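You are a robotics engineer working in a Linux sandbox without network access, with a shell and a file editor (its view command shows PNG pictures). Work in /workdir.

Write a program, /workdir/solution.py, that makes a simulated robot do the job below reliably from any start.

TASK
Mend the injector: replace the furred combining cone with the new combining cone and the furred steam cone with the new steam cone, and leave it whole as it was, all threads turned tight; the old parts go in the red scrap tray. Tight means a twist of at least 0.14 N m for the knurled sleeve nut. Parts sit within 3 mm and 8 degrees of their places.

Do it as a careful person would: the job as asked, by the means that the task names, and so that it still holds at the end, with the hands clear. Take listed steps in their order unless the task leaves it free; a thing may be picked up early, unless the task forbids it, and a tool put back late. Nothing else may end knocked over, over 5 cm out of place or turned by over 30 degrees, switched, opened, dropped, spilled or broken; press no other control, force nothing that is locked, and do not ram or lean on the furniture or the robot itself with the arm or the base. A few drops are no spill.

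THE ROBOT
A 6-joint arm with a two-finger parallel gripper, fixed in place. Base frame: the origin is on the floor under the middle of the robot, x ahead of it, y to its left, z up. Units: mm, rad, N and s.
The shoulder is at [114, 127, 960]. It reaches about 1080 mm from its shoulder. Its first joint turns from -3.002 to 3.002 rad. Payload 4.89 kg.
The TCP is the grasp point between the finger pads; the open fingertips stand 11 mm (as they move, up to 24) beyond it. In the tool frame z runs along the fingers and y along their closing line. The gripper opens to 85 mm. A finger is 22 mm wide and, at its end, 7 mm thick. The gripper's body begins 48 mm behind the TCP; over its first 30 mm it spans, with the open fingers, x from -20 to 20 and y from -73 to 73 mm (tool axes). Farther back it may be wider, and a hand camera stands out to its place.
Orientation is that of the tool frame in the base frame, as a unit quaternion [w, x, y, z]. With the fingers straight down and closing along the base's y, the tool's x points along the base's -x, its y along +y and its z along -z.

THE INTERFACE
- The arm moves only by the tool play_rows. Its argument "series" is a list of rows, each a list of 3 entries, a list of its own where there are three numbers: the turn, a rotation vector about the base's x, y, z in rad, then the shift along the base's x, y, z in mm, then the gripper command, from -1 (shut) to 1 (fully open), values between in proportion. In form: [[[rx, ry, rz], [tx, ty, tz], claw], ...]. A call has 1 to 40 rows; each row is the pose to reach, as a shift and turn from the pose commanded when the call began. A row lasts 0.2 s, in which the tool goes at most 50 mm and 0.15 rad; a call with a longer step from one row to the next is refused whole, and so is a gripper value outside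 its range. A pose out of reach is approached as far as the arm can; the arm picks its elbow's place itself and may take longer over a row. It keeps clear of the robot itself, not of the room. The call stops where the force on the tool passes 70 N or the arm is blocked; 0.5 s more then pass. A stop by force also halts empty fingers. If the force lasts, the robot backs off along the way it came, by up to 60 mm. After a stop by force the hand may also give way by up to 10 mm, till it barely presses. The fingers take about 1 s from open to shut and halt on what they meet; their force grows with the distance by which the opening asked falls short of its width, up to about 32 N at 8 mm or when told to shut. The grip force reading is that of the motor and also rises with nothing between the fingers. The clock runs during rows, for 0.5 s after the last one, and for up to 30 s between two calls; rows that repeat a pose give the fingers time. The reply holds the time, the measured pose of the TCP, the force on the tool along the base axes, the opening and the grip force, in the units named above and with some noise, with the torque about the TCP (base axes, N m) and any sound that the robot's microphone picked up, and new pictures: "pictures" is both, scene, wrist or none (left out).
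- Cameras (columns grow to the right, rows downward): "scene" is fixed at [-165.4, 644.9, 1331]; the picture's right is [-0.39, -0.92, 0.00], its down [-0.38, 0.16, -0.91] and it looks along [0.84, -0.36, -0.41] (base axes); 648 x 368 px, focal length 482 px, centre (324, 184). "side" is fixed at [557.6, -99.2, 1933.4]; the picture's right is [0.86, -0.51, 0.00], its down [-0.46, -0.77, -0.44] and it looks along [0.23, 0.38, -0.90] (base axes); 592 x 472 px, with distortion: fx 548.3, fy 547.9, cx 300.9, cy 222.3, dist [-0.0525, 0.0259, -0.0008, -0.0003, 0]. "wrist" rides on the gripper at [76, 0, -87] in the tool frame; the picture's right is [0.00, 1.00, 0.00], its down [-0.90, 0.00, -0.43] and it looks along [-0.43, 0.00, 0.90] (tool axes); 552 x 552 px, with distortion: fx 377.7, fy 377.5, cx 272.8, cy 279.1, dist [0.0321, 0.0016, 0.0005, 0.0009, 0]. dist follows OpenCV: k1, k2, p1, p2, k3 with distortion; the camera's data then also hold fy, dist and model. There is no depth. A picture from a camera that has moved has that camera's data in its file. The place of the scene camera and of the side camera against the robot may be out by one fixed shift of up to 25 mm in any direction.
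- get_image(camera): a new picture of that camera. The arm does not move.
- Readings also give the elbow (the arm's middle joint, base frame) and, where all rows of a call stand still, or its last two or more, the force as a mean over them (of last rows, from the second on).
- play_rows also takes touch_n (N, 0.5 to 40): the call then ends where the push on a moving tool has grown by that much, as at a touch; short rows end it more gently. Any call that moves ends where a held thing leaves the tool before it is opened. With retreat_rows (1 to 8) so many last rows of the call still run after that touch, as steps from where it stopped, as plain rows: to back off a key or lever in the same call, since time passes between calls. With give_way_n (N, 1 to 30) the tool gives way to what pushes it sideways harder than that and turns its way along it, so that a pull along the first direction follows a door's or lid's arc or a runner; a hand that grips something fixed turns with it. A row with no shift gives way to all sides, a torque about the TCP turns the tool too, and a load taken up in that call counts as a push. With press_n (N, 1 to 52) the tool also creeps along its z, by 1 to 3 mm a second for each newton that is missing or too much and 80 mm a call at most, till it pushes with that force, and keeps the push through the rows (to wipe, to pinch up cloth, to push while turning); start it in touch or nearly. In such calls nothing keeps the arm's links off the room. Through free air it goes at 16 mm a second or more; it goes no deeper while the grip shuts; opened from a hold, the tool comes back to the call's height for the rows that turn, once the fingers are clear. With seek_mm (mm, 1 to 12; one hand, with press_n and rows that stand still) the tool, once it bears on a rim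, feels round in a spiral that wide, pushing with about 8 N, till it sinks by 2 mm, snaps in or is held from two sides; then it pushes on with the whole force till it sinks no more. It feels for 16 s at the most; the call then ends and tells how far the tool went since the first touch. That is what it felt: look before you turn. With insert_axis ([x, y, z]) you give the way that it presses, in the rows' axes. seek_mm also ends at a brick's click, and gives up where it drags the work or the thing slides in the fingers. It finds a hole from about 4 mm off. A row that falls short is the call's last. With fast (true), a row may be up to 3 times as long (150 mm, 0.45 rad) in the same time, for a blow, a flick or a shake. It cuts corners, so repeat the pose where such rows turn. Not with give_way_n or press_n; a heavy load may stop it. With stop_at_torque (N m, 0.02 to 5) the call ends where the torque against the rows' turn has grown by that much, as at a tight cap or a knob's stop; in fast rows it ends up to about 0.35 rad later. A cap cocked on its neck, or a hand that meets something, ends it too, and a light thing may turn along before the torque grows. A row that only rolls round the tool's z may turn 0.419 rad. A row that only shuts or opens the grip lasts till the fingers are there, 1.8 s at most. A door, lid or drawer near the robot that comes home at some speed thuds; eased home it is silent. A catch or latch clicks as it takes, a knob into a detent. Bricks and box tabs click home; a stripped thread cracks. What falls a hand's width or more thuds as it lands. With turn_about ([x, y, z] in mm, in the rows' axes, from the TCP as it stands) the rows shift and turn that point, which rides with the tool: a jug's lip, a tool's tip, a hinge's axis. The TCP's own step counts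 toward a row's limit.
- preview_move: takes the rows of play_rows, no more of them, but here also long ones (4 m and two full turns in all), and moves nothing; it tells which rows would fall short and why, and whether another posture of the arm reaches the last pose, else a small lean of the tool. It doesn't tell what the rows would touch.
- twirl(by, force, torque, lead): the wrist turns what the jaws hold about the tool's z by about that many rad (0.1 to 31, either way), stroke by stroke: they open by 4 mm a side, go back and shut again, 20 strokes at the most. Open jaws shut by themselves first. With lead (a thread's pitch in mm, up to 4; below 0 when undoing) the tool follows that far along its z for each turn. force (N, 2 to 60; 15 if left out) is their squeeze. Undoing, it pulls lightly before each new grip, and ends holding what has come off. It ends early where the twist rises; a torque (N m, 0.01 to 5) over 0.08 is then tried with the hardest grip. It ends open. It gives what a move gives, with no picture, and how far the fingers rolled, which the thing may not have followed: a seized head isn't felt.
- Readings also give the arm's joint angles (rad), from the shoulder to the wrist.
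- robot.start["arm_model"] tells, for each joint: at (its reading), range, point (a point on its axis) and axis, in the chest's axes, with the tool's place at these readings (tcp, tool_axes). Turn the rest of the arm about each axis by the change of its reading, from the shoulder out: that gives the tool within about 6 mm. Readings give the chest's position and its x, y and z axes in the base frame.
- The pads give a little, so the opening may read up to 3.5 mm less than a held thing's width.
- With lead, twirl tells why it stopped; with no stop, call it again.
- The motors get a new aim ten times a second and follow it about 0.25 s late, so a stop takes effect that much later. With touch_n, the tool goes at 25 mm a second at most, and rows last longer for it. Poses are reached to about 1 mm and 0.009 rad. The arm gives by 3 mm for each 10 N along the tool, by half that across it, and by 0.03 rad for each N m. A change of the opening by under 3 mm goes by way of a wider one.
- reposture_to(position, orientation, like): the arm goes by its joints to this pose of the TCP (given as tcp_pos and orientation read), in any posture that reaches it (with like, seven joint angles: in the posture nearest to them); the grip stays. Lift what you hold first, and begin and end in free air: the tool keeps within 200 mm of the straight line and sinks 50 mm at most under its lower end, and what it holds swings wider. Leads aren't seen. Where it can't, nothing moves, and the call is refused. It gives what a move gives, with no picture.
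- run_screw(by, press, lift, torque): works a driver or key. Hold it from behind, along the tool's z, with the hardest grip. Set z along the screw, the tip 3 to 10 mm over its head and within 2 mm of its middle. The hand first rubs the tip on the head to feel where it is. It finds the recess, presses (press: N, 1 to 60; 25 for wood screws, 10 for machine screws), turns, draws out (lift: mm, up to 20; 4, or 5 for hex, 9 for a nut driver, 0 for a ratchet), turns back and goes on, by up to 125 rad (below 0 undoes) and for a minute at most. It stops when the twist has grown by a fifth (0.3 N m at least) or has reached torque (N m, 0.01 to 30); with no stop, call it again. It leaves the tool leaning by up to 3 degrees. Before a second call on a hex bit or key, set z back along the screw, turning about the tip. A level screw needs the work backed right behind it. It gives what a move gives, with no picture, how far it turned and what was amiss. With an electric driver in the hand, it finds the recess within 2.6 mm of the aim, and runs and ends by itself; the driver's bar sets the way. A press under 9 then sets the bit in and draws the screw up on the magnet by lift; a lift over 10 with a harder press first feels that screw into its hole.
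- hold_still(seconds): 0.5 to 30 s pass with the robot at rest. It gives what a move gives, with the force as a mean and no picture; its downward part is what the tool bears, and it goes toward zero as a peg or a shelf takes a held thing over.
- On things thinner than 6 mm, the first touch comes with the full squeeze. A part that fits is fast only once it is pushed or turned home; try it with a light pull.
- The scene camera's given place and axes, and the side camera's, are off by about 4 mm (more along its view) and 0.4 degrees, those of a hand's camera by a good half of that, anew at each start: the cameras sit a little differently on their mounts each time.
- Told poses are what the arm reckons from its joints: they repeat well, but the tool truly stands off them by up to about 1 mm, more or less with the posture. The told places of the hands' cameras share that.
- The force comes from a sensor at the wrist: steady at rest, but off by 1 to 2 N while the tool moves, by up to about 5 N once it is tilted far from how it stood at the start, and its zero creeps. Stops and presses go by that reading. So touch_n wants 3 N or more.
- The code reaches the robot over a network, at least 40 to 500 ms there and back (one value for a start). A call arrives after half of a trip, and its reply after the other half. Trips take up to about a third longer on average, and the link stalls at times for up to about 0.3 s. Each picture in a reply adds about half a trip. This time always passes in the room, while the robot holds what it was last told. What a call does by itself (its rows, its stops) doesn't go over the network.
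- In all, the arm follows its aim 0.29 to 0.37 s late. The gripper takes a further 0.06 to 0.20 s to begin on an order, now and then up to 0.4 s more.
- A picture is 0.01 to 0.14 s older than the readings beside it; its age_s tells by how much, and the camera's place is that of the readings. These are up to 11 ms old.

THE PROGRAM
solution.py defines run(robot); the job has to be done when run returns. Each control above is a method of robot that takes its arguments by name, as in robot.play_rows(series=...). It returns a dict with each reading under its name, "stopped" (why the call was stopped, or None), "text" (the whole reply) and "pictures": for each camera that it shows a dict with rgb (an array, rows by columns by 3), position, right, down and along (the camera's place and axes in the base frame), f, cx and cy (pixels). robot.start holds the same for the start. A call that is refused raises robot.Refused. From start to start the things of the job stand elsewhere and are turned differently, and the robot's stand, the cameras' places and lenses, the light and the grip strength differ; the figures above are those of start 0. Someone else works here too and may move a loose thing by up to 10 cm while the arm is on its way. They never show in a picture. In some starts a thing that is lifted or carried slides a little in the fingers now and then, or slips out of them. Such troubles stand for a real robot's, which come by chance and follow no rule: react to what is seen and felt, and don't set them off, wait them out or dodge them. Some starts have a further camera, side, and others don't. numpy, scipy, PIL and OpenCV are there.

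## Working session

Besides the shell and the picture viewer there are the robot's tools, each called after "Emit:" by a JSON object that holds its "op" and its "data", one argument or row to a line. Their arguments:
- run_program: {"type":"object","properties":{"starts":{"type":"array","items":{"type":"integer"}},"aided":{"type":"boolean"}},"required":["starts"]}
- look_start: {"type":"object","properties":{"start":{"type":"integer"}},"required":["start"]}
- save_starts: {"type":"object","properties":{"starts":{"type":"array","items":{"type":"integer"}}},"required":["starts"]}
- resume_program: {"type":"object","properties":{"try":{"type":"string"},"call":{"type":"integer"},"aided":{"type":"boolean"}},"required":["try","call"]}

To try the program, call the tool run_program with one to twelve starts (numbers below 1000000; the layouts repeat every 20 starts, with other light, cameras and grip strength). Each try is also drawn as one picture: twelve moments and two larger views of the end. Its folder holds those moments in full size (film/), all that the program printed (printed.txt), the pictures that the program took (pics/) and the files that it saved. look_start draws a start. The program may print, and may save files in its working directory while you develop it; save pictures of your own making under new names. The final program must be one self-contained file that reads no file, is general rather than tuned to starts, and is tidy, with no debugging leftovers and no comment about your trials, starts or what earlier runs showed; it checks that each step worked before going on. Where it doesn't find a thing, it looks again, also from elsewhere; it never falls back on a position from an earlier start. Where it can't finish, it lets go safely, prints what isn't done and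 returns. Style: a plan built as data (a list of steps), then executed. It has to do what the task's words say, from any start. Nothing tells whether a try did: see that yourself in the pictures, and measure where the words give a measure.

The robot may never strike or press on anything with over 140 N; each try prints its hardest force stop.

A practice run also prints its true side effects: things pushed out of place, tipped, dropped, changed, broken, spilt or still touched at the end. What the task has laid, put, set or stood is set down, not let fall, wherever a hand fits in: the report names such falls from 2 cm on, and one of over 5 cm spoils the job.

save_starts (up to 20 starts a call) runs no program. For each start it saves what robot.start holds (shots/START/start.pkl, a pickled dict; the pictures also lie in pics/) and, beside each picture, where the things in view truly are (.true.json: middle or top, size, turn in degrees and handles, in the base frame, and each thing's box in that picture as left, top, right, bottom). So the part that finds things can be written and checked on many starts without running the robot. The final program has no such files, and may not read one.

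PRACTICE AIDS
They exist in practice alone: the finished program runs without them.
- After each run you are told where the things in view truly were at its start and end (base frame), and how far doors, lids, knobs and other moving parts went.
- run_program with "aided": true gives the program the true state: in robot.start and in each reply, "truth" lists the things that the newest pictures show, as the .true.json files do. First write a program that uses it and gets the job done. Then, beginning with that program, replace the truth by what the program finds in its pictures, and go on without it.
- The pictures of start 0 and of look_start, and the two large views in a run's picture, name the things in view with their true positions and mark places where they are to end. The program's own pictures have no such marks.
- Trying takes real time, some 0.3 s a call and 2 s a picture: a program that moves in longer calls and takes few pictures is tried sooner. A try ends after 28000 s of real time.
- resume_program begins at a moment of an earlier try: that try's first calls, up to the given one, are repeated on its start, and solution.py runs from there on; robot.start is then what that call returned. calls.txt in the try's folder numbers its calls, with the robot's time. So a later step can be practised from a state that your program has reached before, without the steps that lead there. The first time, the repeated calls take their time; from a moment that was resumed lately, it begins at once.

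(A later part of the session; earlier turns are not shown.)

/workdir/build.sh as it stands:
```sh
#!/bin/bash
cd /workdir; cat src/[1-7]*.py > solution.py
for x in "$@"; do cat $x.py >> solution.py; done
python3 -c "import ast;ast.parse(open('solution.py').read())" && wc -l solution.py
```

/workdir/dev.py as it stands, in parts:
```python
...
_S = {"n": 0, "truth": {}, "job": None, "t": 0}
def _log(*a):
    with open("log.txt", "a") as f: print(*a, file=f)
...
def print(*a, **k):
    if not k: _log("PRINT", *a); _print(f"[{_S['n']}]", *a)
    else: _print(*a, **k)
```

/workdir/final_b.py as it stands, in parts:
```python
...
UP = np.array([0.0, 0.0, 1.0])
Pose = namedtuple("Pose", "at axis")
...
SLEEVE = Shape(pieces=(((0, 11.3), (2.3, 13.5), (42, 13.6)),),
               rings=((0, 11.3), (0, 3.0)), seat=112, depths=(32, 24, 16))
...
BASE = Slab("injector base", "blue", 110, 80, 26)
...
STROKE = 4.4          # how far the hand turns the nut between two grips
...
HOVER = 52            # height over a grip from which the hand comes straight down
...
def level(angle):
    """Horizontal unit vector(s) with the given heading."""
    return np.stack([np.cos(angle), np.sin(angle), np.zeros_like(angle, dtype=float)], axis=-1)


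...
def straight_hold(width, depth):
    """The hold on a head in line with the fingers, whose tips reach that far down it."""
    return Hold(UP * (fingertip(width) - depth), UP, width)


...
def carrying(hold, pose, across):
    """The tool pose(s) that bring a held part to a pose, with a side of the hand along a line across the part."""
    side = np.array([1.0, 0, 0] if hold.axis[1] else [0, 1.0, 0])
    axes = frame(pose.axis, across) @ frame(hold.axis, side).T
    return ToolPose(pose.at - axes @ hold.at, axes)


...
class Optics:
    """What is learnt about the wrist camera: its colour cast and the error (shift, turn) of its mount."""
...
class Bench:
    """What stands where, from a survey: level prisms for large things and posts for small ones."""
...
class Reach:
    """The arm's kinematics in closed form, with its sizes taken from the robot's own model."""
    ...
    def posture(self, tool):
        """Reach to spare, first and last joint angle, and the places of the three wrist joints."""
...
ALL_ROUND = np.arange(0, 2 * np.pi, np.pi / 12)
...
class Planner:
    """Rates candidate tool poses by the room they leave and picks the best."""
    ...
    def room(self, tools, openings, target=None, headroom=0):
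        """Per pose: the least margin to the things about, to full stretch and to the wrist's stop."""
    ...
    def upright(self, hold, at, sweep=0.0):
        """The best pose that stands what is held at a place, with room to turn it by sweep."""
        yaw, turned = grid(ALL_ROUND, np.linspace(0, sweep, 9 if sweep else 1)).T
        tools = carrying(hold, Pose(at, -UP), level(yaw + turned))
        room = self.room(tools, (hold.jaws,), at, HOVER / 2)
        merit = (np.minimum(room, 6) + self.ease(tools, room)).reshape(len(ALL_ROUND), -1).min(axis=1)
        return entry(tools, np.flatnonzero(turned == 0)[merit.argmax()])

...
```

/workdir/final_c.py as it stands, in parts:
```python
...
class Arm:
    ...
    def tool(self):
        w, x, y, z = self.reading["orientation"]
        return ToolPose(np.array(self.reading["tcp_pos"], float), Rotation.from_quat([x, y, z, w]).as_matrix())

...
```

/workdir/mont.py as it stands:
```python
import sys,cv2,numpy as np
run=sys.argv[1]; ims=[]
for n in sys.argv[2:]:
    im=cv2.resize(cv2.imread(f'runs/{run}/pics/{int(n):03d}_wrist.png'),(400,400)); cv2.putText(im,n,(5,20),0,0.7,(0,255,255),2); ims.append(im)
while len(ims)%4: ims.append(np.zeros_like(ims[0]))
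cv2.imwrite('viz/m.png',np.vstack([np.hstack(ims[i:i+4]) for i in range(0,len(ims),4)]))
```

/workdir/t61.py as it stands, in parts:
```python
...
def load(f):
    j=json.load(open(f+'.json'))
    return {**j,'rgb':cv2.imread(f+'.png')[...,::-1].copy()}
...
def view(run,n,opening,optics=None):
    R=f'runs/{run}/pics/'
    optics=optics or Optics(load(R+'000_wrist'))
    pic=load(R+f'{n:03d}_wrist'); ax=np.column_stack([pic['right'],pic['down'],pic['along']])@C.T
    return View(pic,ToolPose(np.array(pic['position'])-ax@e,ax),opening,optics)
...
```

```bash
cd /workdir && ./build.sh && md5sum solution.py && head -c 2500 runs/037_start101/printed.txt; echo; cat t61.py; cat src/3_bench.py
```

```text
1607 solution.py
ad8deeae3599c7d60f6acb54f00a6b8e  solution.py
start t 500.4 tcp [674.6, 556.4, 967.1] F [-0.9, -0.8, 6.0] T [0.01, 0.07, 0.02] w 27.2 joints [0.571, 0.876, 0.0, 0.756, 1.632, 1.564, 1.885] STOP None
    mean force: [-1.05, -0.92, 6.37]
    TRUE injector body [675.0, 557.0, 899.0] 0 None
    TRUE knurled sleeve nut [675.0, 557.0, 955.0] 0 None
    TRUE union nut [537.0, 863.0, 888.0] 0 None
pic t 501.6 tcp [674.6, 556.4, 967.1] F [-1.4, -1.2, 6.3] T [0.05, -0.03, 0.01] w 27.2 joints [0.571, 0.876, 0.0, 0.756, 1.632, 1.564, 1.885] STOP None
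    mean force: [-1.2, -1.05, 6.39]
    TRUE injector body [675.0, 557.0, 899.0] 0 None
    TRUE knurled sleeve nut [675.0, 557.0, 955.0] 0 None
    TRUE union nut [537.0, 863.0, 888.0] 0 None
turn t 506.9 tcp [675.0, 556.2, 966.8] F [-0.3, 2.5, 6.9] T [-0.15, 0.01, 0.03] w 27.2 joints [0.572, 0.869, 0.0, 0.77, 1.651, 1.571, 3.06] STOP None
    out of reach, approached as far as the arm can: row 12 (row 12: joint 6 at its end (1 is at the shoulder); short by 1.0 mm and 0.07 rad)
    TRUE injector body [675.0, 557.0, 899.0] 0 None
    TRUE knurled sleeve nut [675.0, 556.0, 955.0] 0 None
    TRUE union nut [537.0, 863.0, 888.0] 0 None
open t 509.2 tcp [675.0, 556.3, 966.8] F [-0.2, 0.9, -1.0] T [-0.11, -0.03, 0.01] w 37.7 joints [0.572, 0.867, 0.0, 0.771, 1.651, 1.571, 3.06] STOP None
    mean force: [0.11, 0.79, -0.85]
    TRUE injector body [675.0, 557.0, 899.0] 0 None
    TRUE knurled sleeve nut [675.0, 557.0, 955.0] 0 None
    TRUE union nut [537.0, 863.0, 888.0] 0 None
back t 511.5 tcp [674.9, 555.4, 961.7] F [0.1, 0.5, 0.4] T [-0.05, 0.01, 0.02] w 37.7 joints [0.571, 0.873, 0.0, 0.775, 1.651, 1.566, 1.883] STOP None
    
    TRUE injector body [675.0, 557.0, 899.0] 0 None
    TRUE knurled sleeve nut [675.0, 557.0, 955.0] 0 None
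    TRUE union nut [537.0, 863.0, 888.0] 0 None
shut t 513.1 tcp [675.0, 555.3, 962.0] F [0.1, 0.2, 0.4] T [-0.02, -0.01, 0.02] w 27.6 joints [0.571, 0.873, 0.0, 0.775, 1.651, 1.566, 1.885] STOP None
    mean force: [-0.25, 0.39, 0.24]
    TRUE injector body [675.0, 557.0, 899.0] 0 None
    TRUE knurled sleeve nut [675.0, 557.0, 955.0] 0 None
    TRUE union nut [537.0, 863.0, 888.0] 0 None
turn t 518.1 tcp [674.1, 555.6, 961.9] F [-2.1, 2.8, -0.4] T [-0.11, -0.05, 0.04] w 27.6 joints [0.572, 0.866, 0.0, 0.787, 1.665, 1.569, 3.06] STOP None
    out of reach, approached as far as the arm can: row 12 (row 12: joint 6 at its end (1 is at the shoulder); short by 1.0 mm and 0.07 rad)
    TRUE injector body [675.0, 557.0, 899.0] 0 None
    TRUE k
import json,cv2,numpy as np,glob,pickle,sys
exec(open('final_b.py').read())
np.set_printoptions(precision=2,suppress=True)
def load(f):
    j=json.load(open(f+'.json'))
    return {**j,'rgb':cv2.imread(f+'.png')[...,::-1].copy()}
st=pickle.load(open(glob.glob('shots/*/start.pkl')[0],'rb'))
w,x,y,z=st['orientation']; A=Rotation.from_quat([x,y,z,w]).as_matrix(); pw=st['pictures']['wrist']
C=A.T@np.column_stack([pw['right'],pw['down'],pw['along']]); e=(np.array(pw['position'])-st['tcp_pos'])@A
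def view(run,n,opening,optics=None):
    R=f'runs/{run}/pics/'
    optics=optics or Optics(load(R+'000_wrist'))
    pic=load(R+f'{n:03d}_wrist'); ax=np.column_stack([pic['right'],pic['down'],pic['along']])@C.T
    return View(pic,ToolPose(np.array(pic['position'])-ax@e,ax),opening,optics)
if __name__=='__main__':
    run='027_start59'
    for n in (159,161,163,167):
        v=view(run,n,45 if n<167 else 23)
        s,c=spot_rings(v,COMBINING,np.array([586,432,888.]),6)
        print(n,v.tool.tcp,'tilt',np.degrees(np.arccos(-v.tool.axes[2,2])).round(),'yaw',np.degrees(heading(v.tool.axes[:,1])-np.pi/2).round(),s,c, (s-(v.tool.tcp-UP*52))@v.tool.axes)
    vs=[view(run,n,45) for n in (194,196,198)]
    print(fit_part(vs,NEW_COMBINING,np.array([600,420,867.]),np.array([860.]),[]))
# ---------------------------------------------------------------- the map of the bench

Post = namedtuple("Post", "top radius")  # an upright cylinder; top is the middle of its upper end


class Bench:
    """What stands where, from a survey: level prisms for large things and posts for small ones."""
    HEIGHT_WEIGHT = 3  # heights are known better than outlines, so a gap above a thing counts more

    def __init__(self, views, centre, height, earlier=None):
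        self.views, self.height, self.area = views, height, Area(centre, 480, 1.5)
        self.slabs = {slab: find_slab(views, slab, self.area, height) or earlier and earlier.slabs[slab]
                      for slab in (TRAY, BASE, BOARD)}
        for slab in (TRAY, BASE):
            if self.slabs[slab] is None:
                raise Mishap(f"the {slab.name} is not in view")
        self.top = earlier.top if earlier else SLEEVE.seat  # of the uppermost face on the injector, over the bench
        foot, along = self.slabs[BASE].centre, level(self.slabs[BASE].yaw)
        self.fixtures = [(shape, Pose(foot + UP * shape.seat, -UP)) for shape in (CASTING, COMBINING, STEAM)]
        self.fixtures.append((BRANCHES, Pose(foot + UP * BRANCHES.seat - along * BRANCHES.length / 2, along)))
        self.map_prisms()
        self.sockets = self.find_sockets()
        self.loose = [Post(spot + UP * 18, 10)
                      for colour in ("brass", "furred") for spot in self.spots(colour, self.fixtures)]

    def spots(self, colour, others):
        """Where small things of this colour lie about, apart from those already known."""
        return [spot for spot in colour_spots(self.views, colour, self.height, others)
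                if self.area.look_up(self.searchable, spot) and spot[2] < self.floors(spot).max() + 48]

    def rectangle(self, slab, length, width):
        mask = np.zeros((self.area.size,) * 2, np.uint8)
        if self.slabs[slab] is not None:
            corners = self.slabs[slab].rim(length, width)
            cv2.fillConvexPoly(mask, cv2.convexHull((16 * self.area.cells(corners)).astype(np.int32)), 1, shift=4)
        return mask > 0

    def distance_to(self, mask):
        return np.minimum(cv2.distanceTransform((~mask).astype(np.uint8), cv2.DIST_L2, 5), 1000) * self.area.step

    def large_patches(self, mask, radius):
        """Those patches of the mask that are somewhere as wide as a disc of this radius."""
        mask = cv2.morphologyEx(mask.astype(np.uint8), cv2.MORPH_OPEN, disc(2))
        _, labels = cv2.connectedComponents(mask)
        return np.isin(labels, np.unique(labels[self.distance_to(mask == 0) > radius]))

    def depth_behind_edge(self, wood):
        """Per cell: how far it lies behind the bench's straight front edge."""
        places = self.area.places(np.moveaxis(np.indices(wood.shape)[::-1], 0, -1))
        normals = level(heading(self.slabs[BASE].centre) + np.arange(-0.9, 0.9, 0.015))[:, :2]
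        edges, inner = np.percentile(places[wood][::17] @ normals.T, (0.5, 8), axis=0)
        best = np.argmin(inner - edges)
        return places @ normals[best] - edges[best]

    def map_prisms(self):
        seen, wood, bluish = sum(np.array([view.flatten(view.free * mask, self.area, self.height)
                                           for mask in (1, view.wood, view.yellowness < -0.15)]) for view in self.views)
        plain = self.large_patches((wood > 0.6 * seen) & (seen > 0.9), 20)
        self.depth = depth = self.depth_behind_edge(plain)
        tray, base, board = (self.rectangle(slab, slab.length, slab.width) for slab in (TRAY, BASE, BOARD))
        inside = self.rectangle(TRAY, TRAY.length - 2 * TRAY_WALL, TRAY.width - 2 * TRAY_WALL)
        pipes = self.rectangle(BASE, BRANCHES.length, 2 * BRANCHES.radius + 4)
        off_slabs = self.distance_to(tray | base | board) > 12
        strange = self.large_patches((wood < 0.7) & (depth > 5) & off_slabs, 15)
        _, regions = cv2.connectedComponents((~strange).astype(np.uint8))
        beyond = regions != self.area.look_up(regions, self.slabs[BASE].centre)
        chip_tray = self.large_patches(bluish > np.maximum(0.7 * seen, 1.5), 12)
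        ledge = (self.distance_to(~beyond) < 40) & (self.distance_to(chip_tray) < 15)
        prisms = ((TRAY_FLOOR, tray), (TRAY.height, tray & ~inside), (BASE.height, base), (BOARD.height, board),
                  (BRANCHES.seat + BRANCHES.radius, pipes), (LEDGE, beyond), (TALL, beyond & ~ledge))
        self.rises = np.array([rise for rise, _ in prisms], np.float32)
        self.distances = np.stack([self.distance_to(mask) - self.distance_to(~mask) for _, mask in prisms], axis=-1)
        self.spare = np.minimum(self.distance_to(~plain), np.minimum(depth, self.distances.min(axis=-1)))
        self.searchable = (depth > -5) & ~beyond & ~pipes

    def find_sockets(self):
        """The board's sockets; of its two ways round, the one that puts them on dark holes."""
        board = self.slabs[BOARD]
        if board is None:
            return []
        ways = [[Post(board.centre + way * along * level(board.yaw) + UP * rise, radius)
                 for along, radius, rise in BOARD_SOCKETS] for way in (1, -1)]
        views = [view for view in self.views if all(view.shows(posts[-1].top) for posts in ways)]
        return min(ways, key=lambda posts: sum(view.sample(view.bright, posts[-1].top + 2 * spokes(UP, 8)).mean()
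                                               for view in views))

    def floors(self, spot):
        """Heights of the level surfaces on which something at this spot may rest."""
        gaps = self.area.look_up(self.distances, spot)
        rises = [rise for rise, gap in zip(self.rises, gaps) if gap < 8 and rise < TRAY.height]
        return self.height + np.array(rises + ([0] if gaps[:-2].min() > -8 else []), float)

    def in_tray(self, point):
        return self.area.look_up(self.distances, point)[0] < 0

    def bare_radius(self, places):
        """How far the bench is bare round each place."""
        return np.min([self.area.look_up(self.spare, places)]
                      + [np.hypot(*(places - post.top)[:, :2].T) - post.radius for post in self.loose], axis=0)

    def forget_loose(self, point, radius):
        self.loose = [post for post in self.loose if np.hypot(*(post.top - point)[:2]) > radius]

    def clearance(self, points, target=None):
        """Distance of each point from all that stands here, bar the posts at the target."""
        rise = self.HEIGHT_WEIGHT * (points[..., 2] - self.height)
        over = rise[..., None] - self.HEIGHT_WEIGHT * self.rises
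        least = np.minimum(rise, np.maximum(self.area.look_up(self.distances, points), over).min(axis=-1))
        column = Post(self.slabs[BASE].centre + UP * (self.top + 8), SLEEVE.radius + 1.5)
        for top, radius in self.sockets + self.loose + [column]:
            if target is None or np.hypot(*(top - target)[:2]) > radius - 3:
                beside = np.hypot(points[..., 0] - top[0], points[..., 1] - top[1]) - radius
                least = np.minimum(least, np.maximum(beside, self.HEIGHT_WEIGHT * (points[..., 2] - top[2])))
        return least

    def sight_room(self, eyes, target):
        """How closely the line of sight from each eye to a target passes by other things."""
        lines = target + unit(eyes - target)[..., None, :] * np.arange(6, 150, 6)[:, None]
        return self.clearance(lines, target).min(axis=-1)

    def tray_spots(self):
        """Points on the tray's floor, well inside its walls; the empty ones, if there are any."""
        spots = self.slabs[TRAY].points(grid((-28, 28, 0), (0, -15, 15))) + UP * TRAY_FLOOR
        return [spot for spot in spots if self.clearance(spot + UP * 10) > 18] or spots
```

```bash
cd /workdir && sed -n 110,290p src/1_model.py; cat p1.py
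```

```text
def heading(vector):
    return np.arctan2(vector[..., 1], vector[..., 0])


def wrap(angle):
    return (angle + np.pi) % (2 * np.pi) - np.pi


def grid(*ranges):
    return np.array(list(itertools.product(*ranges)), dtype=float)


def tool_axes(yaw, lean=0.0):
    """Tool pointing down with its camera facing along yaw; lean swings the fingers that way."""
    yaw, lean = np.broadcast_arrays(np.asarray(yaw, float), np.asarray(lean, float))
    y = level(yaw + np.pi / 2)
    z = level(yaw) * np.sin(lean)[..., None] - UP * np.cos(lean)[..., None]
    return np.stack([np.cross(y, z), y, z], axis=-1)


def spokes(axis, count):
    """Unit vectors all round the axis (or axes), at right angles to it."""
    first = unit(np.cross(axis, [0.31, 0.89, 0.33]))
    second = np.cross(axis, first)
    angles = np.linspace(0, 2 * np.pi, count, endpoint=False)[:, None]
    return first[..., None, :] * np.cos(angles) + second[..., None, :] * np.sin(angles)


def outline(shape, pose):
    """Points on each convex piece of a part."""
    around = spokes(pose.axis, 16)
    return [np.concatenate([pose.at + depth * pose.axis + radius * around for depth, radius in piece])
            for piece in shape.pieces]


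def middle(shape, pose):
    return pose.at + pose.axis * shape.length / 2


def underside(shape, pose):
    return min(pose.at[2] + depth * pose.axis[2] - radius * np.hypot(pose.axis[0], pose.axis[1])
               for piece in shape.pieces for depth, radius in piece)


def crest(shape, pose):
    """The point over a part's middle that is level with its top."""
    return np.append(middle(shape, pose)[:2], np.concatenate(outline(shape, pose))[:, 2].max())


def resting(shape, centre, axis, floor):
    """Pose of a part that rests on a level surface with its middle over a given spot."""
    at = np.array([centre[0], centre[1], 0.0]) - axis * shape.length / 2
    return Pose(at + UP * (floor - underside(shape, Pose(at, axis))), axis)


def lying_axis(angle, sag):
    return level(angle) * np.cos(sag) - UP * np.sin(sag)


def is_on_end(pose):
    return abs(pose.axis[2]) > 0.8


def is_upright(pose):
    return pose.axis[2] < -0.8


def climb(score, start, steps, halvings):
    """Pattern search for the best of score, which rates a batch of parameter rows."""
    best, steps = np.array(start, float), np.array(steps, float)
    moves = np.vstack([np.eye(len(best))[steps > 0], -np.eye(len(best))[steps > 0]])
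    top = score(best[None])[0]
    for _ in range(halvings):
        for _ in range(8):
            trials = best + moves * steps
            scores = score(trials)
            if scores.max() <= top:
                break
            best, top = trials[scores.argmax()], scores.max()
        steps /= 2
    return best, top


# ---------------------------------------------------------------- the hand

PAD_HALF_WIDTH = 11
PAD_LENGTH = 38
FINGER_THICKNESS = 7.5


def fingertip(opening):
    """How far the fingertips stand beyond the TCP; they swing on links as the hand shuts."""
    return np.sqrt(57.2 ** 2 - (opening / 2 - 5.5) ** 2) - 32.7


def kept_above(tools, floor, opening):
    """The poses, raised where a fingertip's corner would come too near a floor."""
    reaches = tools.axes[..., 2, :] * (PAD_HALF_WIDTH, opening / 2 + FINGER_THICKNESS, fingertip(opening))
    lowest = tools.tcp[..., 2] - np.abs(reaches).sum(axis=-1)
    return shifted(tools, UP * np.maximum(floor + FLOOR_GAP - lowest, 0)[..., None])


def hand_boxes(opening):
    """Boxes (lower corner, upper corner) in the tool frame that hold the fingers and their links."""
    half, tip = opening / 2, fingertip(opening)
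    one_side = [((-11, half, tip - 7), (11, half + FINGER_THICKNESS, tip)),
                ((-11, half, tip - PAD_LENGTH), (11, half + 13, tip - 7)),
                ((-20, half, tip - 54), (20, half + 32, tip - PAD_LENGTH)),
                ((-22, 0, -100), (22, 76, min(tip - 54, -40)))]
    return one_side + [((low[0], -high[1], low[2]), (high[0], -low[1], high[2])) for low, high in one_side]


@lru_cache(maxsize=None)
def hand_points(*openings):
    """Points on the outside of the hand at these openings, dense on the fingers and padded farther back."""
    camera, plug = ((38, -24, -122), (105, 24, -76)), ((-61, -24, -124), (-33, 24, -74))
    pads = [box for opening in openings for box in hand_boxes(opening) if box[1][2] > -10]
    links = [box for box in hand_boxes(max(openings)) if box not in pads]
    points = [43 * spokes(UP, 14) - UP * back for back in (95, 130, 170, 210, 250, 290)]
    for boxes, spacing, faces in ((pads, 4, 2), (links + [camera, plug], 20, 1)):
        for low, high in boxes:
            lattice = grid(*[np.linspace(a, b, int(np.ceil((b - a) / spacing)) + 1) for a, b in zip(low, high)])
            points.append(lattice[(np.isclose(lattice, low) | np.isclose(lattice, high)).sum(axis=1) >= faces])
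    return np.concatenate(points).astype(np.float32)


class Hold(namedtuple("Hold", "at axis width")):
    """A part in the hand: its pose in the tool frame and its width between the fingers."""

    @property
    def jaws(self):
        return self.width + JAW_GAP

    @property
    def cant(self):
        return np.arccos(np.clip(self.axis[2], -1, 1))


def straight_hold(width, depth):
    """The hold on a head in line with the fingers, whose tips reach that far down it."""
    return Hold(UP * (fingertip(width) - depth), UP, width)


def hold_of(tool, shape, pose):
    """The hold on a part, by its sides or by its ends, once the fingers have centred and squared it."""
    centre, axis = (middle(shape, pose) - tool.tcp) @ tool.axes, pose.axis @ tool.axes
    kept, width = ((0, 1, 0), shape.length) if abs(axis[1]) > 0.7 else ((1, 0, 1), shape.width)
    axis = unit(axis * kept)
    return Hold(centre * (1, 0, 1) - axis * shape.length / 2, axis, width)


def held_pose(tool, hold):
    return Pose(tool.tcp + tool.axes @ hold.at, tool.axes @ hold.axis)


def frame(first, second):
    return np.stack(np.broadcast_arrays(first, second, np.cross(first, second)), axis=-1)


def carrying(hold, pose, across):
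    """The tool pose(s) that bring a held part to a pose, with a side of the hand along a line across the part."""
    side = np.array([1.0, 0, 0] if hold.axis[1] else [0, 1.0, 0])
    axes = frame(pose.axis, across) @ frame(hold.axis, side).T
    return ToolPose(pose.at - axes @ hold.at, axes)


def shifted(tool, shift):
    return ToolPose(tool.tcp + shift, tool.axes)


def entry(batch, index):
    return type(batch)(*(field[index] for field in batch))


import re
def sub(f, a, b, n=1):
    p=f'/workdir/src/{f}'; import glob; p=glob.glob(p+'*')[0]; s=open(p).read()
    assert s.count(a)>=1, (f, a[:60])
    assert n==0 or s.count(a)==n, (f, a[:60], s.count(a))
    open(p,'w').write(s.replace(a,b))
def between(f, a, b, new):
    import glob; p=glob.glob(f'/workdir/src/{f}*')[0]; s=open(p).read()
    i=s.index(a); j=s.index(b,i+1) if b else len(s)
    open(p,'w').write(s[:i]+new+s[j:])
```

```bash
cd /workdir && ls shots | tr '\n' ' '; cat > t62.py <<'EOF'
import sys
src=open('t61.py').read().replace("final_b.py","solution.py").split("if __name__")[0]
exec(src)
np.set_printoptions(precision=1,suppress=True,linewidth=220)
class A: pass
def setup(run,ns,centre,start):
    optics=Optics(load(f'runs/{run}/pics/000_wrist'))
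    views=[view(run,n,0,optics) for n in ns]
    bench=Bench(views,np.array(centre,float),centre[2])
    st=pickle.load(open(f'shots/{start}/start.pkl','rb'))
    reach=Reach(st); arm=A(); arm.tool=views[-1].tool; arm.opening=0; arm.load=None
    return bench,reach,Planner(arm,reach,bench)
if __name__=='__main__':
  for ns in ((12,14,17,19,22),(313,315,318,320,322)):
    bench,reach,pl=setup('036_start101',ns,(675,556,860),1)
    print(bench.slabs[BASE].centre,[p.top for p in bench.loose], reach.roll_limit)
    hold=straight_hold(SLEEVE.width,32); at=np.array([675,556,860+112.])
    tools=carrying(hold,Pose(at,-UP),level(ALL_ROUND))
    roll=reach.posture(tools).roll; room=pl.room(tools,(hold.jaws,),at,HOVER/2)
    o=np.argsort(roll); print(roll[o]); print(room[o])
    for sw in (STROKE,-STROKE): print(sw, reach.posture(pl.upright(hold,at,sw)).roll)
EOF
python3 t62.py
```

```text
0 1 10 107 11 118 12 13 139 14 15 155 16 17 18 19 2 20 21 22 23 24 26 27 28 29 3 30 4 41 5 52 6 63 7 74 8 85 9 96 [675.5 554.1 860. ] [array([579.4, 502.2, 904. ]), array([710.4, 610.6, 896. ]), array([536. , 851.5, 904. ]), array([650.8, 377. , 884. ])] 3.05433
[-3.1 -2.8 -2.6 -2.3 -2.  -1.8 -1.5 -1.3 -1.  -0.7 -0.5 -0.2  0.   0.3  0.6  0.8  1.1  1.4  1.6  1.9  2.1  2.4  2.7  2.9]
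[-13.8  12.4  38.5  43.8  43.8  43.8  43.8  43.8  43.8  43.8  43.8  43.8  43.8  43.8  43.8  43.8  43.8  43.8  43.8  43.8  43.8  43.8  28.7   2.5]
4.4 2.1435477985888816
-4.4 -2.307041793996658
[677.5 558.1 860. ] [array([537.1, 860.2, 896. ]), array([529.9, 727. , 908. ]), array([574.6, 691.6, 900. ])] 3.05433
[-3.1 -2.8 -2.6 -2.3 -2.  -1.8 -1.5 -1.3 -1.  -0.7 -0.5 -0.2  0.   0.3  0.6  0.8  1.1  1.4  1.6  1.9  2.1  2.4  2.7  2.9]
[-13.8  12.4  38.5  43.8  43.8  43.8  43.8  43.8  43.8  43.8  43.8  43.8  43.8  43.8  43.8  43.8  43.8  43.8  43.8  43.8  43.8  43.8  28.7   2.5]
4.4 2.1435477985888816
-4.4 -2.307041793996658
```

```bash
cd /workdir && cat >> dev.py <<'EOF'
_upr = Planner.upright
def _up(self, hold, at, sweep=0.0):
    g = _upr(self, hold, at, sweep)
    if sweep:
        tools = carrying(hold, Pose(at, -UP), level(ALL_ROUND)); roll = self.reach.posture(tools).roll; o = np.argsort(roll)
        _log("   . SWEEP", sweep, "chosen roll", self.reach.posture(g).roll.round(2), "present", self.reach.posture(self.arm.tool).roll.round(2), "roll0", roll[o][0].round(2), "room", self.room(tools, (hold.jaws,), at, HOVER / 2)[o].round(0).astype(int).tolist())
        b = self.bench
        _pk.dump(dict(d=b.distances.astype(np.float16), rises=b.rises, loose=[tuple(p) for p in b.loose], sockets=[tuple(p) for p in b.sockets], h=b.height, top=b.top, base=b.slabs[BASE].centre, at=at), open(f"bench{_S['n']}.pkl", "wb"))
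    return g
Planner.upright = _up
EOF
./build.sh dev
```

```text
1699 solution.py
```

Emit:
{"op": "run_program", "data": {
  "starts": [101,100,86,95],
  "aided": true
}}

```text
start 101: the program ran to its end; ended at 715 s after 274 calls; force stops 0; side effects: none; picture: runs/038_start101/film.png
truly, at the start (base frame, mm): injector body middle [675.0, 556.0, 899.0], turned -41.0 degrees; new combining cone middle [581.0, 506.0, 874.0], turned -52.0 degrees; new steam cone middle [712.0, 614.0, 871.0], turned 24.0 degrees; knurled sleeve nut middle [675.0, 556.0, 951.0], turned -41.0 degrees; red scrap tray top [558.0, 716.0, 864.0], turned 126.0 degrees; red scrap tray middle [558.0, 716.0, 874.0], turned -54.0 degrees
truly, at the end (base frame, mm): injector body middle [674.0, 556.0, 899.0], turned -41.0 degrees; new combining cone middle [674.0, 556.0, 938.0], turned -52.0 degrees; new steam cone middle [675.0, 556.0, 956.0], turned 50.0 degrees; knurled sleeve nut middle [674.0, 556.0, 951.0], turned 65.0 degrees; furred combining cone middle [530.0, 731.0, 878.0], turned -56.0 degrees; furred steam cone middle [574.0, 695.0, 875.0], turned 56.0 degrees; red scrap tray top [558.0, 716.0, 864.0], turned 126.0 degrees; red scrap tray middle [558.0, 716.0, 874.0], turned -54.0 degrees; cone board middle [825.0, 438.0, 873.0], turned -74.0 degrees
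truly, parts that move: whistle valve lever turns from 0 (shut) to 12 (open) degrees: -0 at the start, -0 to -0 on the way, -0 at the end; cross slide handwheel turns from 0 (shut) to 360 (open) degrees: 0 at the start, 0 to 0 on the way, 0 at the end; large carriage handwheel turns from 0 (shut) to 360 (open) degrees: -0 at the start, -0 to -0 on the way, -0 at the end; feed lever turns from 0 (shut) to 50 (open) degrees: 0 at the start, 0 to 0 on the way, 0 at the end; tool post lever turns from 0 (shut) to 90 (open) degrees: 0 at the start, 0 to 0 on the way, 0 at the end; top slide slides from -8 (shut) to 30 (open) mm: -0 at the start, -0 to -0 on the way, -0 at the end; direction switch turns from -45 (shut) to 45 (open) degrees: 45 at the start, 45 to 45 on the way, 45 at the end; cross slide slides from -20 (shut) to 12 (open) mm: 0 at the start, 0 to 0 on the way, 0 at the end
[170] fit the new steam cone: the new steam cone slipped out of the fingers
[274] The injector is mended.

start 100: the program ran to its end; ended at 600 s after 243 calls; force stops 0; side effects: none; picture: runs/038_start100/film.png
truly, at the start (base frame, mm): injector body middle [649.0, 509.0, 899.0], turned -5.0 degrees; new combining cone middle [688.0, 314.0, 874.0], turned 82.0 degrees; new steam cone middle [748.0, 408.0, 881.0], turned -176.0 degrees; knurled sleeve nut middle [649.0, 509.0, 951.0], turned -5.0 degrees; red scrap tray top [528.0, 674.0, 864.0], turned 166.0 degrees
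truly, at the end (base frame, mm): injector body middle [648.0, 509.0, 899.0], turned -4.0 degrees; new combining cone middle [648.0, 508.0, 938.0], turned 97.0 degrees; new steam cone middle [648.0, 508.0, 956.0], turned 159.0 degrees; knurled sleeve nut middle [648.0, 509.0, 951.0], turned -158.0 degrees; furred combining cone middle [503.0, 683.0, 878.0], turned -4.0 degrees; furred steam cone middle [556.0, 669.0, 875.0], turned -49.0 degrees; red scrap tray top [528.0, 674.0, 864.0], turned 166.0 degrees; cone board middle [778.0, 350.0, 873.0], turned -50.0 degrees; red scrap tray middle [528.0, 674.0, 874.0], turned -14.0 degrees
truly, parts that move: whistle valve lever turns from 0 (shut) to 12 (open) degrees: -0 at the start, -0 to -0 on the way, -0 at the end; cross slide handwheel turns from 0 (shut) to 360 (open) degrees: 0 at the start, 0 to 0 on the way, 0 at the end; tool post lever turns from 0 (shut) to 90 (open) degrees: 0 at the start, 0 to 0 on the way, 0 at the end; large carriage handwheel turns from 0 (shut) to 360 (open) degrees: -0 at the start, -0 to -0 on the way, -0 at the end; feed lever turns from 0 (shut) to 50 (open) degrees: 0 at the start, 0 to 0 on the way, 0 at the end; top slide slides from -8 (shut) to 30 (open) mm: -0 at the start, -0 to -0 on the way, -0 at the end; small top slide handwheel turns from 0 (shut) to 360 (open) degrees: -0 at the start, -0 to -0 on the way, -0 at the end; cross slide slides from -20 (shut) to 12 (open) mm: 0 at the start, 0 to 0 on the way, 0 at the end
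[243] The injector is mended.

start 86: the program ran to its end; ended at 610 s after 244 calls; force stops 0; side effects: none; picture: runs/038_start86/film.png
truly, at the start (base frame, mm): injector body middle [610.0, 541.0, 899.0], turned -77.0 degrees; new combining cone middle [580.0, 436.0, 874.0], turned 12.0 degrees; new steam cone middle [764.0, 459.0, 871.0], turned -34.0 degrees; knurled sleeve nut middle [610.0, 541.0, 951.0], turned -77.0 degrees; red scrap tray top [500.0, 704.0, 864.0], turned 154.0 degrees
truly, at the end (base frame, mm): injector body middle [610.0, 541.0, 899.0], turned -77.0 degrees; new combining cone middle [610.0, 540.0, 938.0], turned 13.0 degrees; new steam cone middle [611.0, 540.0, 956.0], turned -13.0 degrees; knurled sleeve nut middle [610.0, 541.0, 951.0], turned 33.0 degrees; furred combining cone middle [475.0, 716.0, 878.0], turned -77.0 degrees; furred steam cone middle [525.0, 692.0, 875.0], turned -121.0 degrees; red scrap tray top [500.0, 704.0, 864.0], turned 154.0 degrees; cone board middle [732.0, 383.0, 873.0], turned -49.0 degrees; red scrap tray middle [500.0, 704.0, 874.0], turned -26.0 degrees
truly, parts that move: whistle valve lever turns from 0 (shut) to 12 (open) degrees: -0 at the start, -0 to -0 on the way, -0 at the end; cross slide handwheel turns from 0 (shut) to 360 (open) degrees: 0 at the start, 0 to 0 on the way, 0 at the end; large carriage handwheel turns from 0 (shut) to 360 (open) degrees: -0 at the start, -0 to -0 on the way, -0 at the end; feed lever turns from 0 (shut) to 50 (open) degrees: 0 at the start, 0 to 0 on the way, 0 at the end; tool post lever turns from 0 (shut) to 90 (open) degrees: 0 at the start, 0 to 0 on the way, 0 at the end; top slide slides from -8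 (shut) to 30 (open) mm: -0 at the start, -0 to -0 on the way, -0 at the end; small top slide handwheel turns from 0 (shut) to 360 (open) degrees: -0 at the start, -0 to -0 on the way, -0 at the end; cross slide slides from -20 (shut) to 12 (open) mm: 0 at the start, 0 to 0 on the way, 0 at the end
[244] The injector is mended.

start 95: the program ran to its end; ended at 704 s after 274 calls; force stops 0; side effects: none; picture: runs/038_start95/film.png
truly, at the start (base frame, mm): injector body middle [719.0, 514.0, 899.0], turned -32.0 degrees; new combining cone middle [768.0, 251.0, 884.0], turned -95.0 degrees; new steam cone middle [765.0, 396.0, 871.0], turned 60.0 degrees; knurled sleeve nut middle [719.0, 514.0, 951.0], turned -32.0 degrees; red scrap tray top [518.0, 524.0, 864.0], turned 124.0 degrees
truly, at the end (base frame, mm): injector body middle [719.0, 514.0, 899.0], turned -32.0 degrees; new combining cone middle [718.0, 514.0, 938.0], turned -92.0 degrees; new steam cone middle [719.0, 515.0, 956.0], turned 60.0 degrees; knurled sleeve nut middle [719.0, 514.0, 951.0], turned 30.0 degrees; furred combining cone middle [503.0, 548.0, 878.0], turned 43.0 degrees; furred steam cone middle [534.0, 501.0, 875.0], turned -38.0 degrees; red scrap tray top [518.0, 524.0, 864.0], turned 124.0 degrees; red scrap tray middle [518.0, 524.0, 874.0], turned -56.0 degrees; cone board middle [727.0, 297.0, 873.0], turned -37.0 degrees; cross slide handwheel middle [835.0, 625.0, 998.0], turned to 0.0 degrees (shut 0.0, open 360.0)
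truly, parts that move: whistle valve lever turns from 0 (shut) to 12 (open) degrees: -0 at the start, -0 to -0 on the way, -0 at the end; direction switch turns from -45 (shut) to 45 (open) degrees: 45 at the start, 45 to 45 on the way, 45 at the end; speed dial turns from -120 (shut) to 120 (open) degrees: 40 at the start, 40 to 40 on the way, 40 at the end; red stop button slides from 0 (shut) to 5 (open) mm: -0 at the start, -0 to -0 on the way, -0 at the end; cross slide handwheel turns from 0 (shut) to 360 (open) degrees: 0 at the start, 0 to 0 on the way, 0 at the end; green start button slides from 0 (shut) to 5 (open) mm: -0 at the start, -0 to -0 on the way, -0 at the end; tool post lever turns from 0 (shut) to 90 (open) degrees: 0 at the start, 0 to 0 on the way, 0 at the end; large carriage handwheel turns from 0 (shut) to 360 (open) degrees: -0 at the start, -0 to -0 on the way, -0 at the end
[52] find the new combining cone: the new combining cone was not found
[274] The injector is mended.
```

```bash
cd /workdir && ./build.sh; grep -H SWEEP runs/038_start*/log.txt; ls runs/038_start101/ | grep bench; ./lg 038_start95 40 75 qt combining | head -70
```

```text
1607 solution.py
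runs/038_start100/log.txt:   . SWEEP 4.4 chosen roll 2.11 present -0.23 roll0 -3.13 room [-17, 9, 35, 53, 53, 53, 53, 53, 53, 53, 53, 53, 53, 53, 53, 53, 53, 53, 53, 53, 53, 53, 32, 6]
runs/038_start100/log.txt:   . SWEEP -4.4 chosen roll -2.34 present -0.06 roll0 -3.13 room [-17, 9, 35, 53, 53, 53, 53, 53, 53, 53, 53, 53, 53, 53, 53, 53, 53, 53, 53, 53, 53, 53, 32, 6]
runs/038_start101/log.txt:   . SWEEP 4.4 chosen roll 2.67 present 1.27 roll0 -3.09 room [-14, 12, 39, 46, 46, 46, 46, 46, 46, 46, 46, 46, 46, 46, 46, 46, 46, 46, 46, 46, 46, 46, 29, 3]
runs/038_start101/log.txt:   . SWEEP -4.4 chosen roll -2.31 present -0.14 roll0 -3.09 room [-14, 12, 39, 46, 45, 45, 45, 44, 44, 44, 44, 44, 44, 44, 44, 44, 45, 45, 45, 45, 46, 46, 29, 3]
runs/038_start86/log.txt:   . SWEEP 4.4 chosen roll 2.7 present 1.65 roll0 -3.06 room [-11, 15, 42, 53, 53, 53, 53, 53, 53, 53, 53, 53, 53, 53, 53, 53, 53, 53, 53, 53, 53, 52, 26, 0]
runs/038_start86/log.txt:   . SWEEP -4.4 chosen roll -2.28 present -0.26 roll0 -3.06 room [-11, 15, 41, 52, 52, 52, 52, 52, 52, 52, 52, 52, 52, 52, 52, 52, 52, 52, 52, 52, 52, 52, 26, 0]
runs/038_start95/log.txt:   . SWEEP 4.4 chosen roll 1.81 present -1.7 roll0 -2.9 room [5, 31, 38, 38, 38, 38, 38, 38, 38, 38, 38, 38, 38, 38, 38, 38, 38, 38, 38, 38, 38, 36, 10, -16]
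runs/038_start95/log.txt:   . SWEEP -4.4 chosen roll -2.12 present -0.09 roll0 -2.9 room [5, 31, 36, 36, 37, 37, 38, 38, 39, 39, 39, 39, 39, 39, 38, 38, 38, 37, 37, 36, 36, 35, 10, -17]
bench231.pkl
bench46.pkl
40 t83 play1 PIC <[768.2 280.1 966.1] yaw-270 tilt0> roll-1.37 w0.0 T0.0 
 . fit_part v36 new combining cone -> (([771.56 246.94 870.45], [0. 0. 1.]), 0.433)
 . fit_part v36 new steam cone -> (([772.56 245.69 870.45], [0. 0. 1.]), 0.313)
== inspect (new combining cone, [766.18 395.78 874.45])
42 t87 play1 PIC <[792.6 411.4 949.1] yaw30 tilt0> roll-0.17 w0.0 T0.01 
44 t92 play1 PIC <[766.3 382.1 953.9] yaw90 tilt32> roll-1.37 w0.0 T-0.02 
46 t96 play1 PIC <[793.5 446.8 949.7] yaw-240 tilt0> roll-1.71 w0.0 T0.0 
 . fit_part v42 new combining cone -> (([765.68 396.53 860.45], [0. 0. 1.]), 0.662)
 . fit_part v42 new steam cone -> (([765.43 395.28 882.45], [0. 0. -1.]), 0.900)
== inspect (new combining cone, [504.52 757.44 870.45])
48 t103 play1 PIC <[415.1 751.5 945.6] yaw-210 tilt0> roll-1.65 w0.0 T0.0 
50 t106 play1 PIC <[491.8 707.4 950.7] yaw-210 tilt31> roll-1.96 w0.0 T0.13 
52 t114 play1 PIC <[467.2 794.1 949.7] yaw30 tilt32> roll0.42 w0.0 T-0.04 
 . fit_part v48 new combining cone -> (([502.02 755.94 888.45], [0. 0. -1.]), 0.632)
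 . fit_part v48 new steam cone -> (([494.74 760.46 866.45], [0.91 -0.41 0. ]), 0.545)
PRINT find the new combining cone: the new combining cone was not found
== regroup ()
== survey ([718.87 513.54 860.45], 860.455)
 . bench 860.4546794109906 {'scrap tray': ([519.0, 523.5], 124), 'injector base': ([721.0, 514.2], 148), 'cone board': ([728.2, 295.7], 143)} [[766.0, 395.0, 892.0], [770.0, 286.0, 896.0], [504.0, 757.0, 892.0]] mount [1.3 -1.94 -
65 t145 play39 T4 <[719.3 512.7 996.6] yaw30 tilt0> roll-0.02 w0.0 T0.02 STOP row 34: touch
 . feel_top (157) -> 972.365
 . fit_part v55 new combining cone -> (([770.92 396.67 862.69], [-0.32 -0.04 0.95]), 0.675)
 . fit_part v55 new combining cone -> (([773.02 273.98 881.04], [-0.19 0.95 -0.26]), 0.839)
 . fit_part v55 new combining cone -> (([502.77 749.86 867.95], [0. 1. 0.]), 0.645)
== inspect (new combining cone, [770.33 286.24 878.45])
68 t151 play1 PIC <[771.6 344.5 953.7] yaw30 tilt0> roll-0.25 w0.0 T0.0 
70 t157 play1 PIC <[769.5 344.7 953.6] yaw-210 tilt0> roll-2.33 w0.0 T0.0 
72 t163 play1 PIC <[764. 274. 958.5] yaw60 tilt32> roll-0.92 w0.0 T-0.05 
 . fit_part v68 new combining cone -> (([772.11 273.61 881.04], [-0.14 0.96 -0.26]), 0.895)
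 . fit_part v68 new steam cone -> (([773.33 273.98 876.45], [-0.3 0.96 0. ]), 0.713)
##### find the new steam cone
 . fit_part v55 new steam cone -> (([766.23 395.61 882.45], [0. 0. -1.]), 0.811)
 . fit_part v55 new steam cone -> (([497.24 766.49 866.45], [0.8 -0.6 0. ]), 0.530)
== inspect (new steam cone, [766.23 395.36 874.45])
74 t168 play1 PIC <[791.9 410.8 949.1] yaw30 tilt0> roll-0.17 w0.0 T-0.01 
```

```bash
cd /workdir && cat > t63.py <<'EOF'
exec(open('t62.py').read().split("if __name__=='__main__':\n  for")[0])
st=pickle.load(open('shots/1/start.pkl','rb')); reach=Reach(st)
for run in ('036_start101',):
    for f in sorted(glob.glob(f'runs/{run}/pics/*_wrist.json')):
        n=int(f.split('/')[-1][:3])
        if n<60: continue
        v=view(run,n,0); print(n,v.tool.tcp,'roll',reach.posture(v.tool).roll.round(2),'tilt',np.degrees(np.arccos(-v.tool.axes[2,2])).round())
EOF
python3 t63.py; python3 mont.py 036_start101 12 14 17 19 22 67 226 236
```

```text
60 [669.3 629.3 999.7] roll 1.27 tilt 31.0
63 [751.2 634.8 985.7] roll -1.02 tilt 32.0
67 [ 673.7  555.1 1016.1] roll 1.1 tilt nan
123 [ 674.   556.3 1031.9] roll -0.22 tilt nan
130 [575.8 693.4 959.1] roll -0.8 tilt nan
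138 [575.6 693.4 951. ] roll -0.8 tilt nan
141 [ 673.9  556.  1018.1] roll 0.04 tilt nan
148 [531.7 730.  963.9] roll 0.05 tilt nan
156 [531.1 730.1 957.4] roll 0.06 tilt nan
159 [674.  555.9 991.5] roll -0.12 tilt 0.0
161 [605.9 519.8 949.6] roll 0.06 tilt nan
164 [630.3 491.8 953.5] roll -1.14 tilt 32.0
166 [579.8 562.3 949.5] roll -1.98 tilt 0.0
170 [580.2 506.  954. ] roll -0.21 tilt nan
193 [ 674.  556. 1004.] roll -0.12 tilt 0.0
195 [692.7 681.8 965.1] roll -0.38 tilt 17.0
197 [760.9 639.3 974.8] roll -1.02 tilt 32.0
200 [674.3 664.2 988.3] roll 0.69 tilt 31.0
203 [712.  617.4 950.1] roll 1.88 tilt 10.0
226 [ 674.1  555.7 1019.4] roll -0.12 tilt nan
228 [785.3 442.2 956.6] roll -0.13 tilt nan
230 [683.  441.4 960.3] roll -0.08 tilt 32.0
233 [745.8 477.  956.4] roll 0.97 tilt nan
236 [696.2 449.2 945.5] roll -0.87 tilt nan
313 [ 677.5  344.3 1205.3] roll -0.15 tilt nan
315 [ 619.3  439.3 1205.6] roll -0.15 tilt 12.0
318 [ 547.6  526.8 1204.8] roll -0.13 tilt nan
320 [ 463.2  601.5 1205.4] roll -0.12 tilt 12.0
322 [ 369.9  663.4 1204.9] roll -0.11 tilt nan
328 [ 676.5  560.1 1018.3] roll 2.15 tilt nan
363 [ 675.9  561.  1018.8] roll -0.12 tilt nan
366 [786.2 446.8 956.2] roll -0.13 tilt nan
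368 [684.5 446.  961. ] roll -0.08 tilt 31.0
370 [746.6 481.  956.6] roll 0.97 tilt nan
373 [697.4 453.3 944.7] roll 1.23 tilt nan/workdir/t63.py:7: RuntimeWarning: invalid value encountered in arccos
  v=view(run,n,0); print(n,v.tool.tcp,'roll',reach.posture(v.tool).roll.round(2),'tilt',np.degrees(np.arccos(-v.tool.axes[2,2])).round())
```

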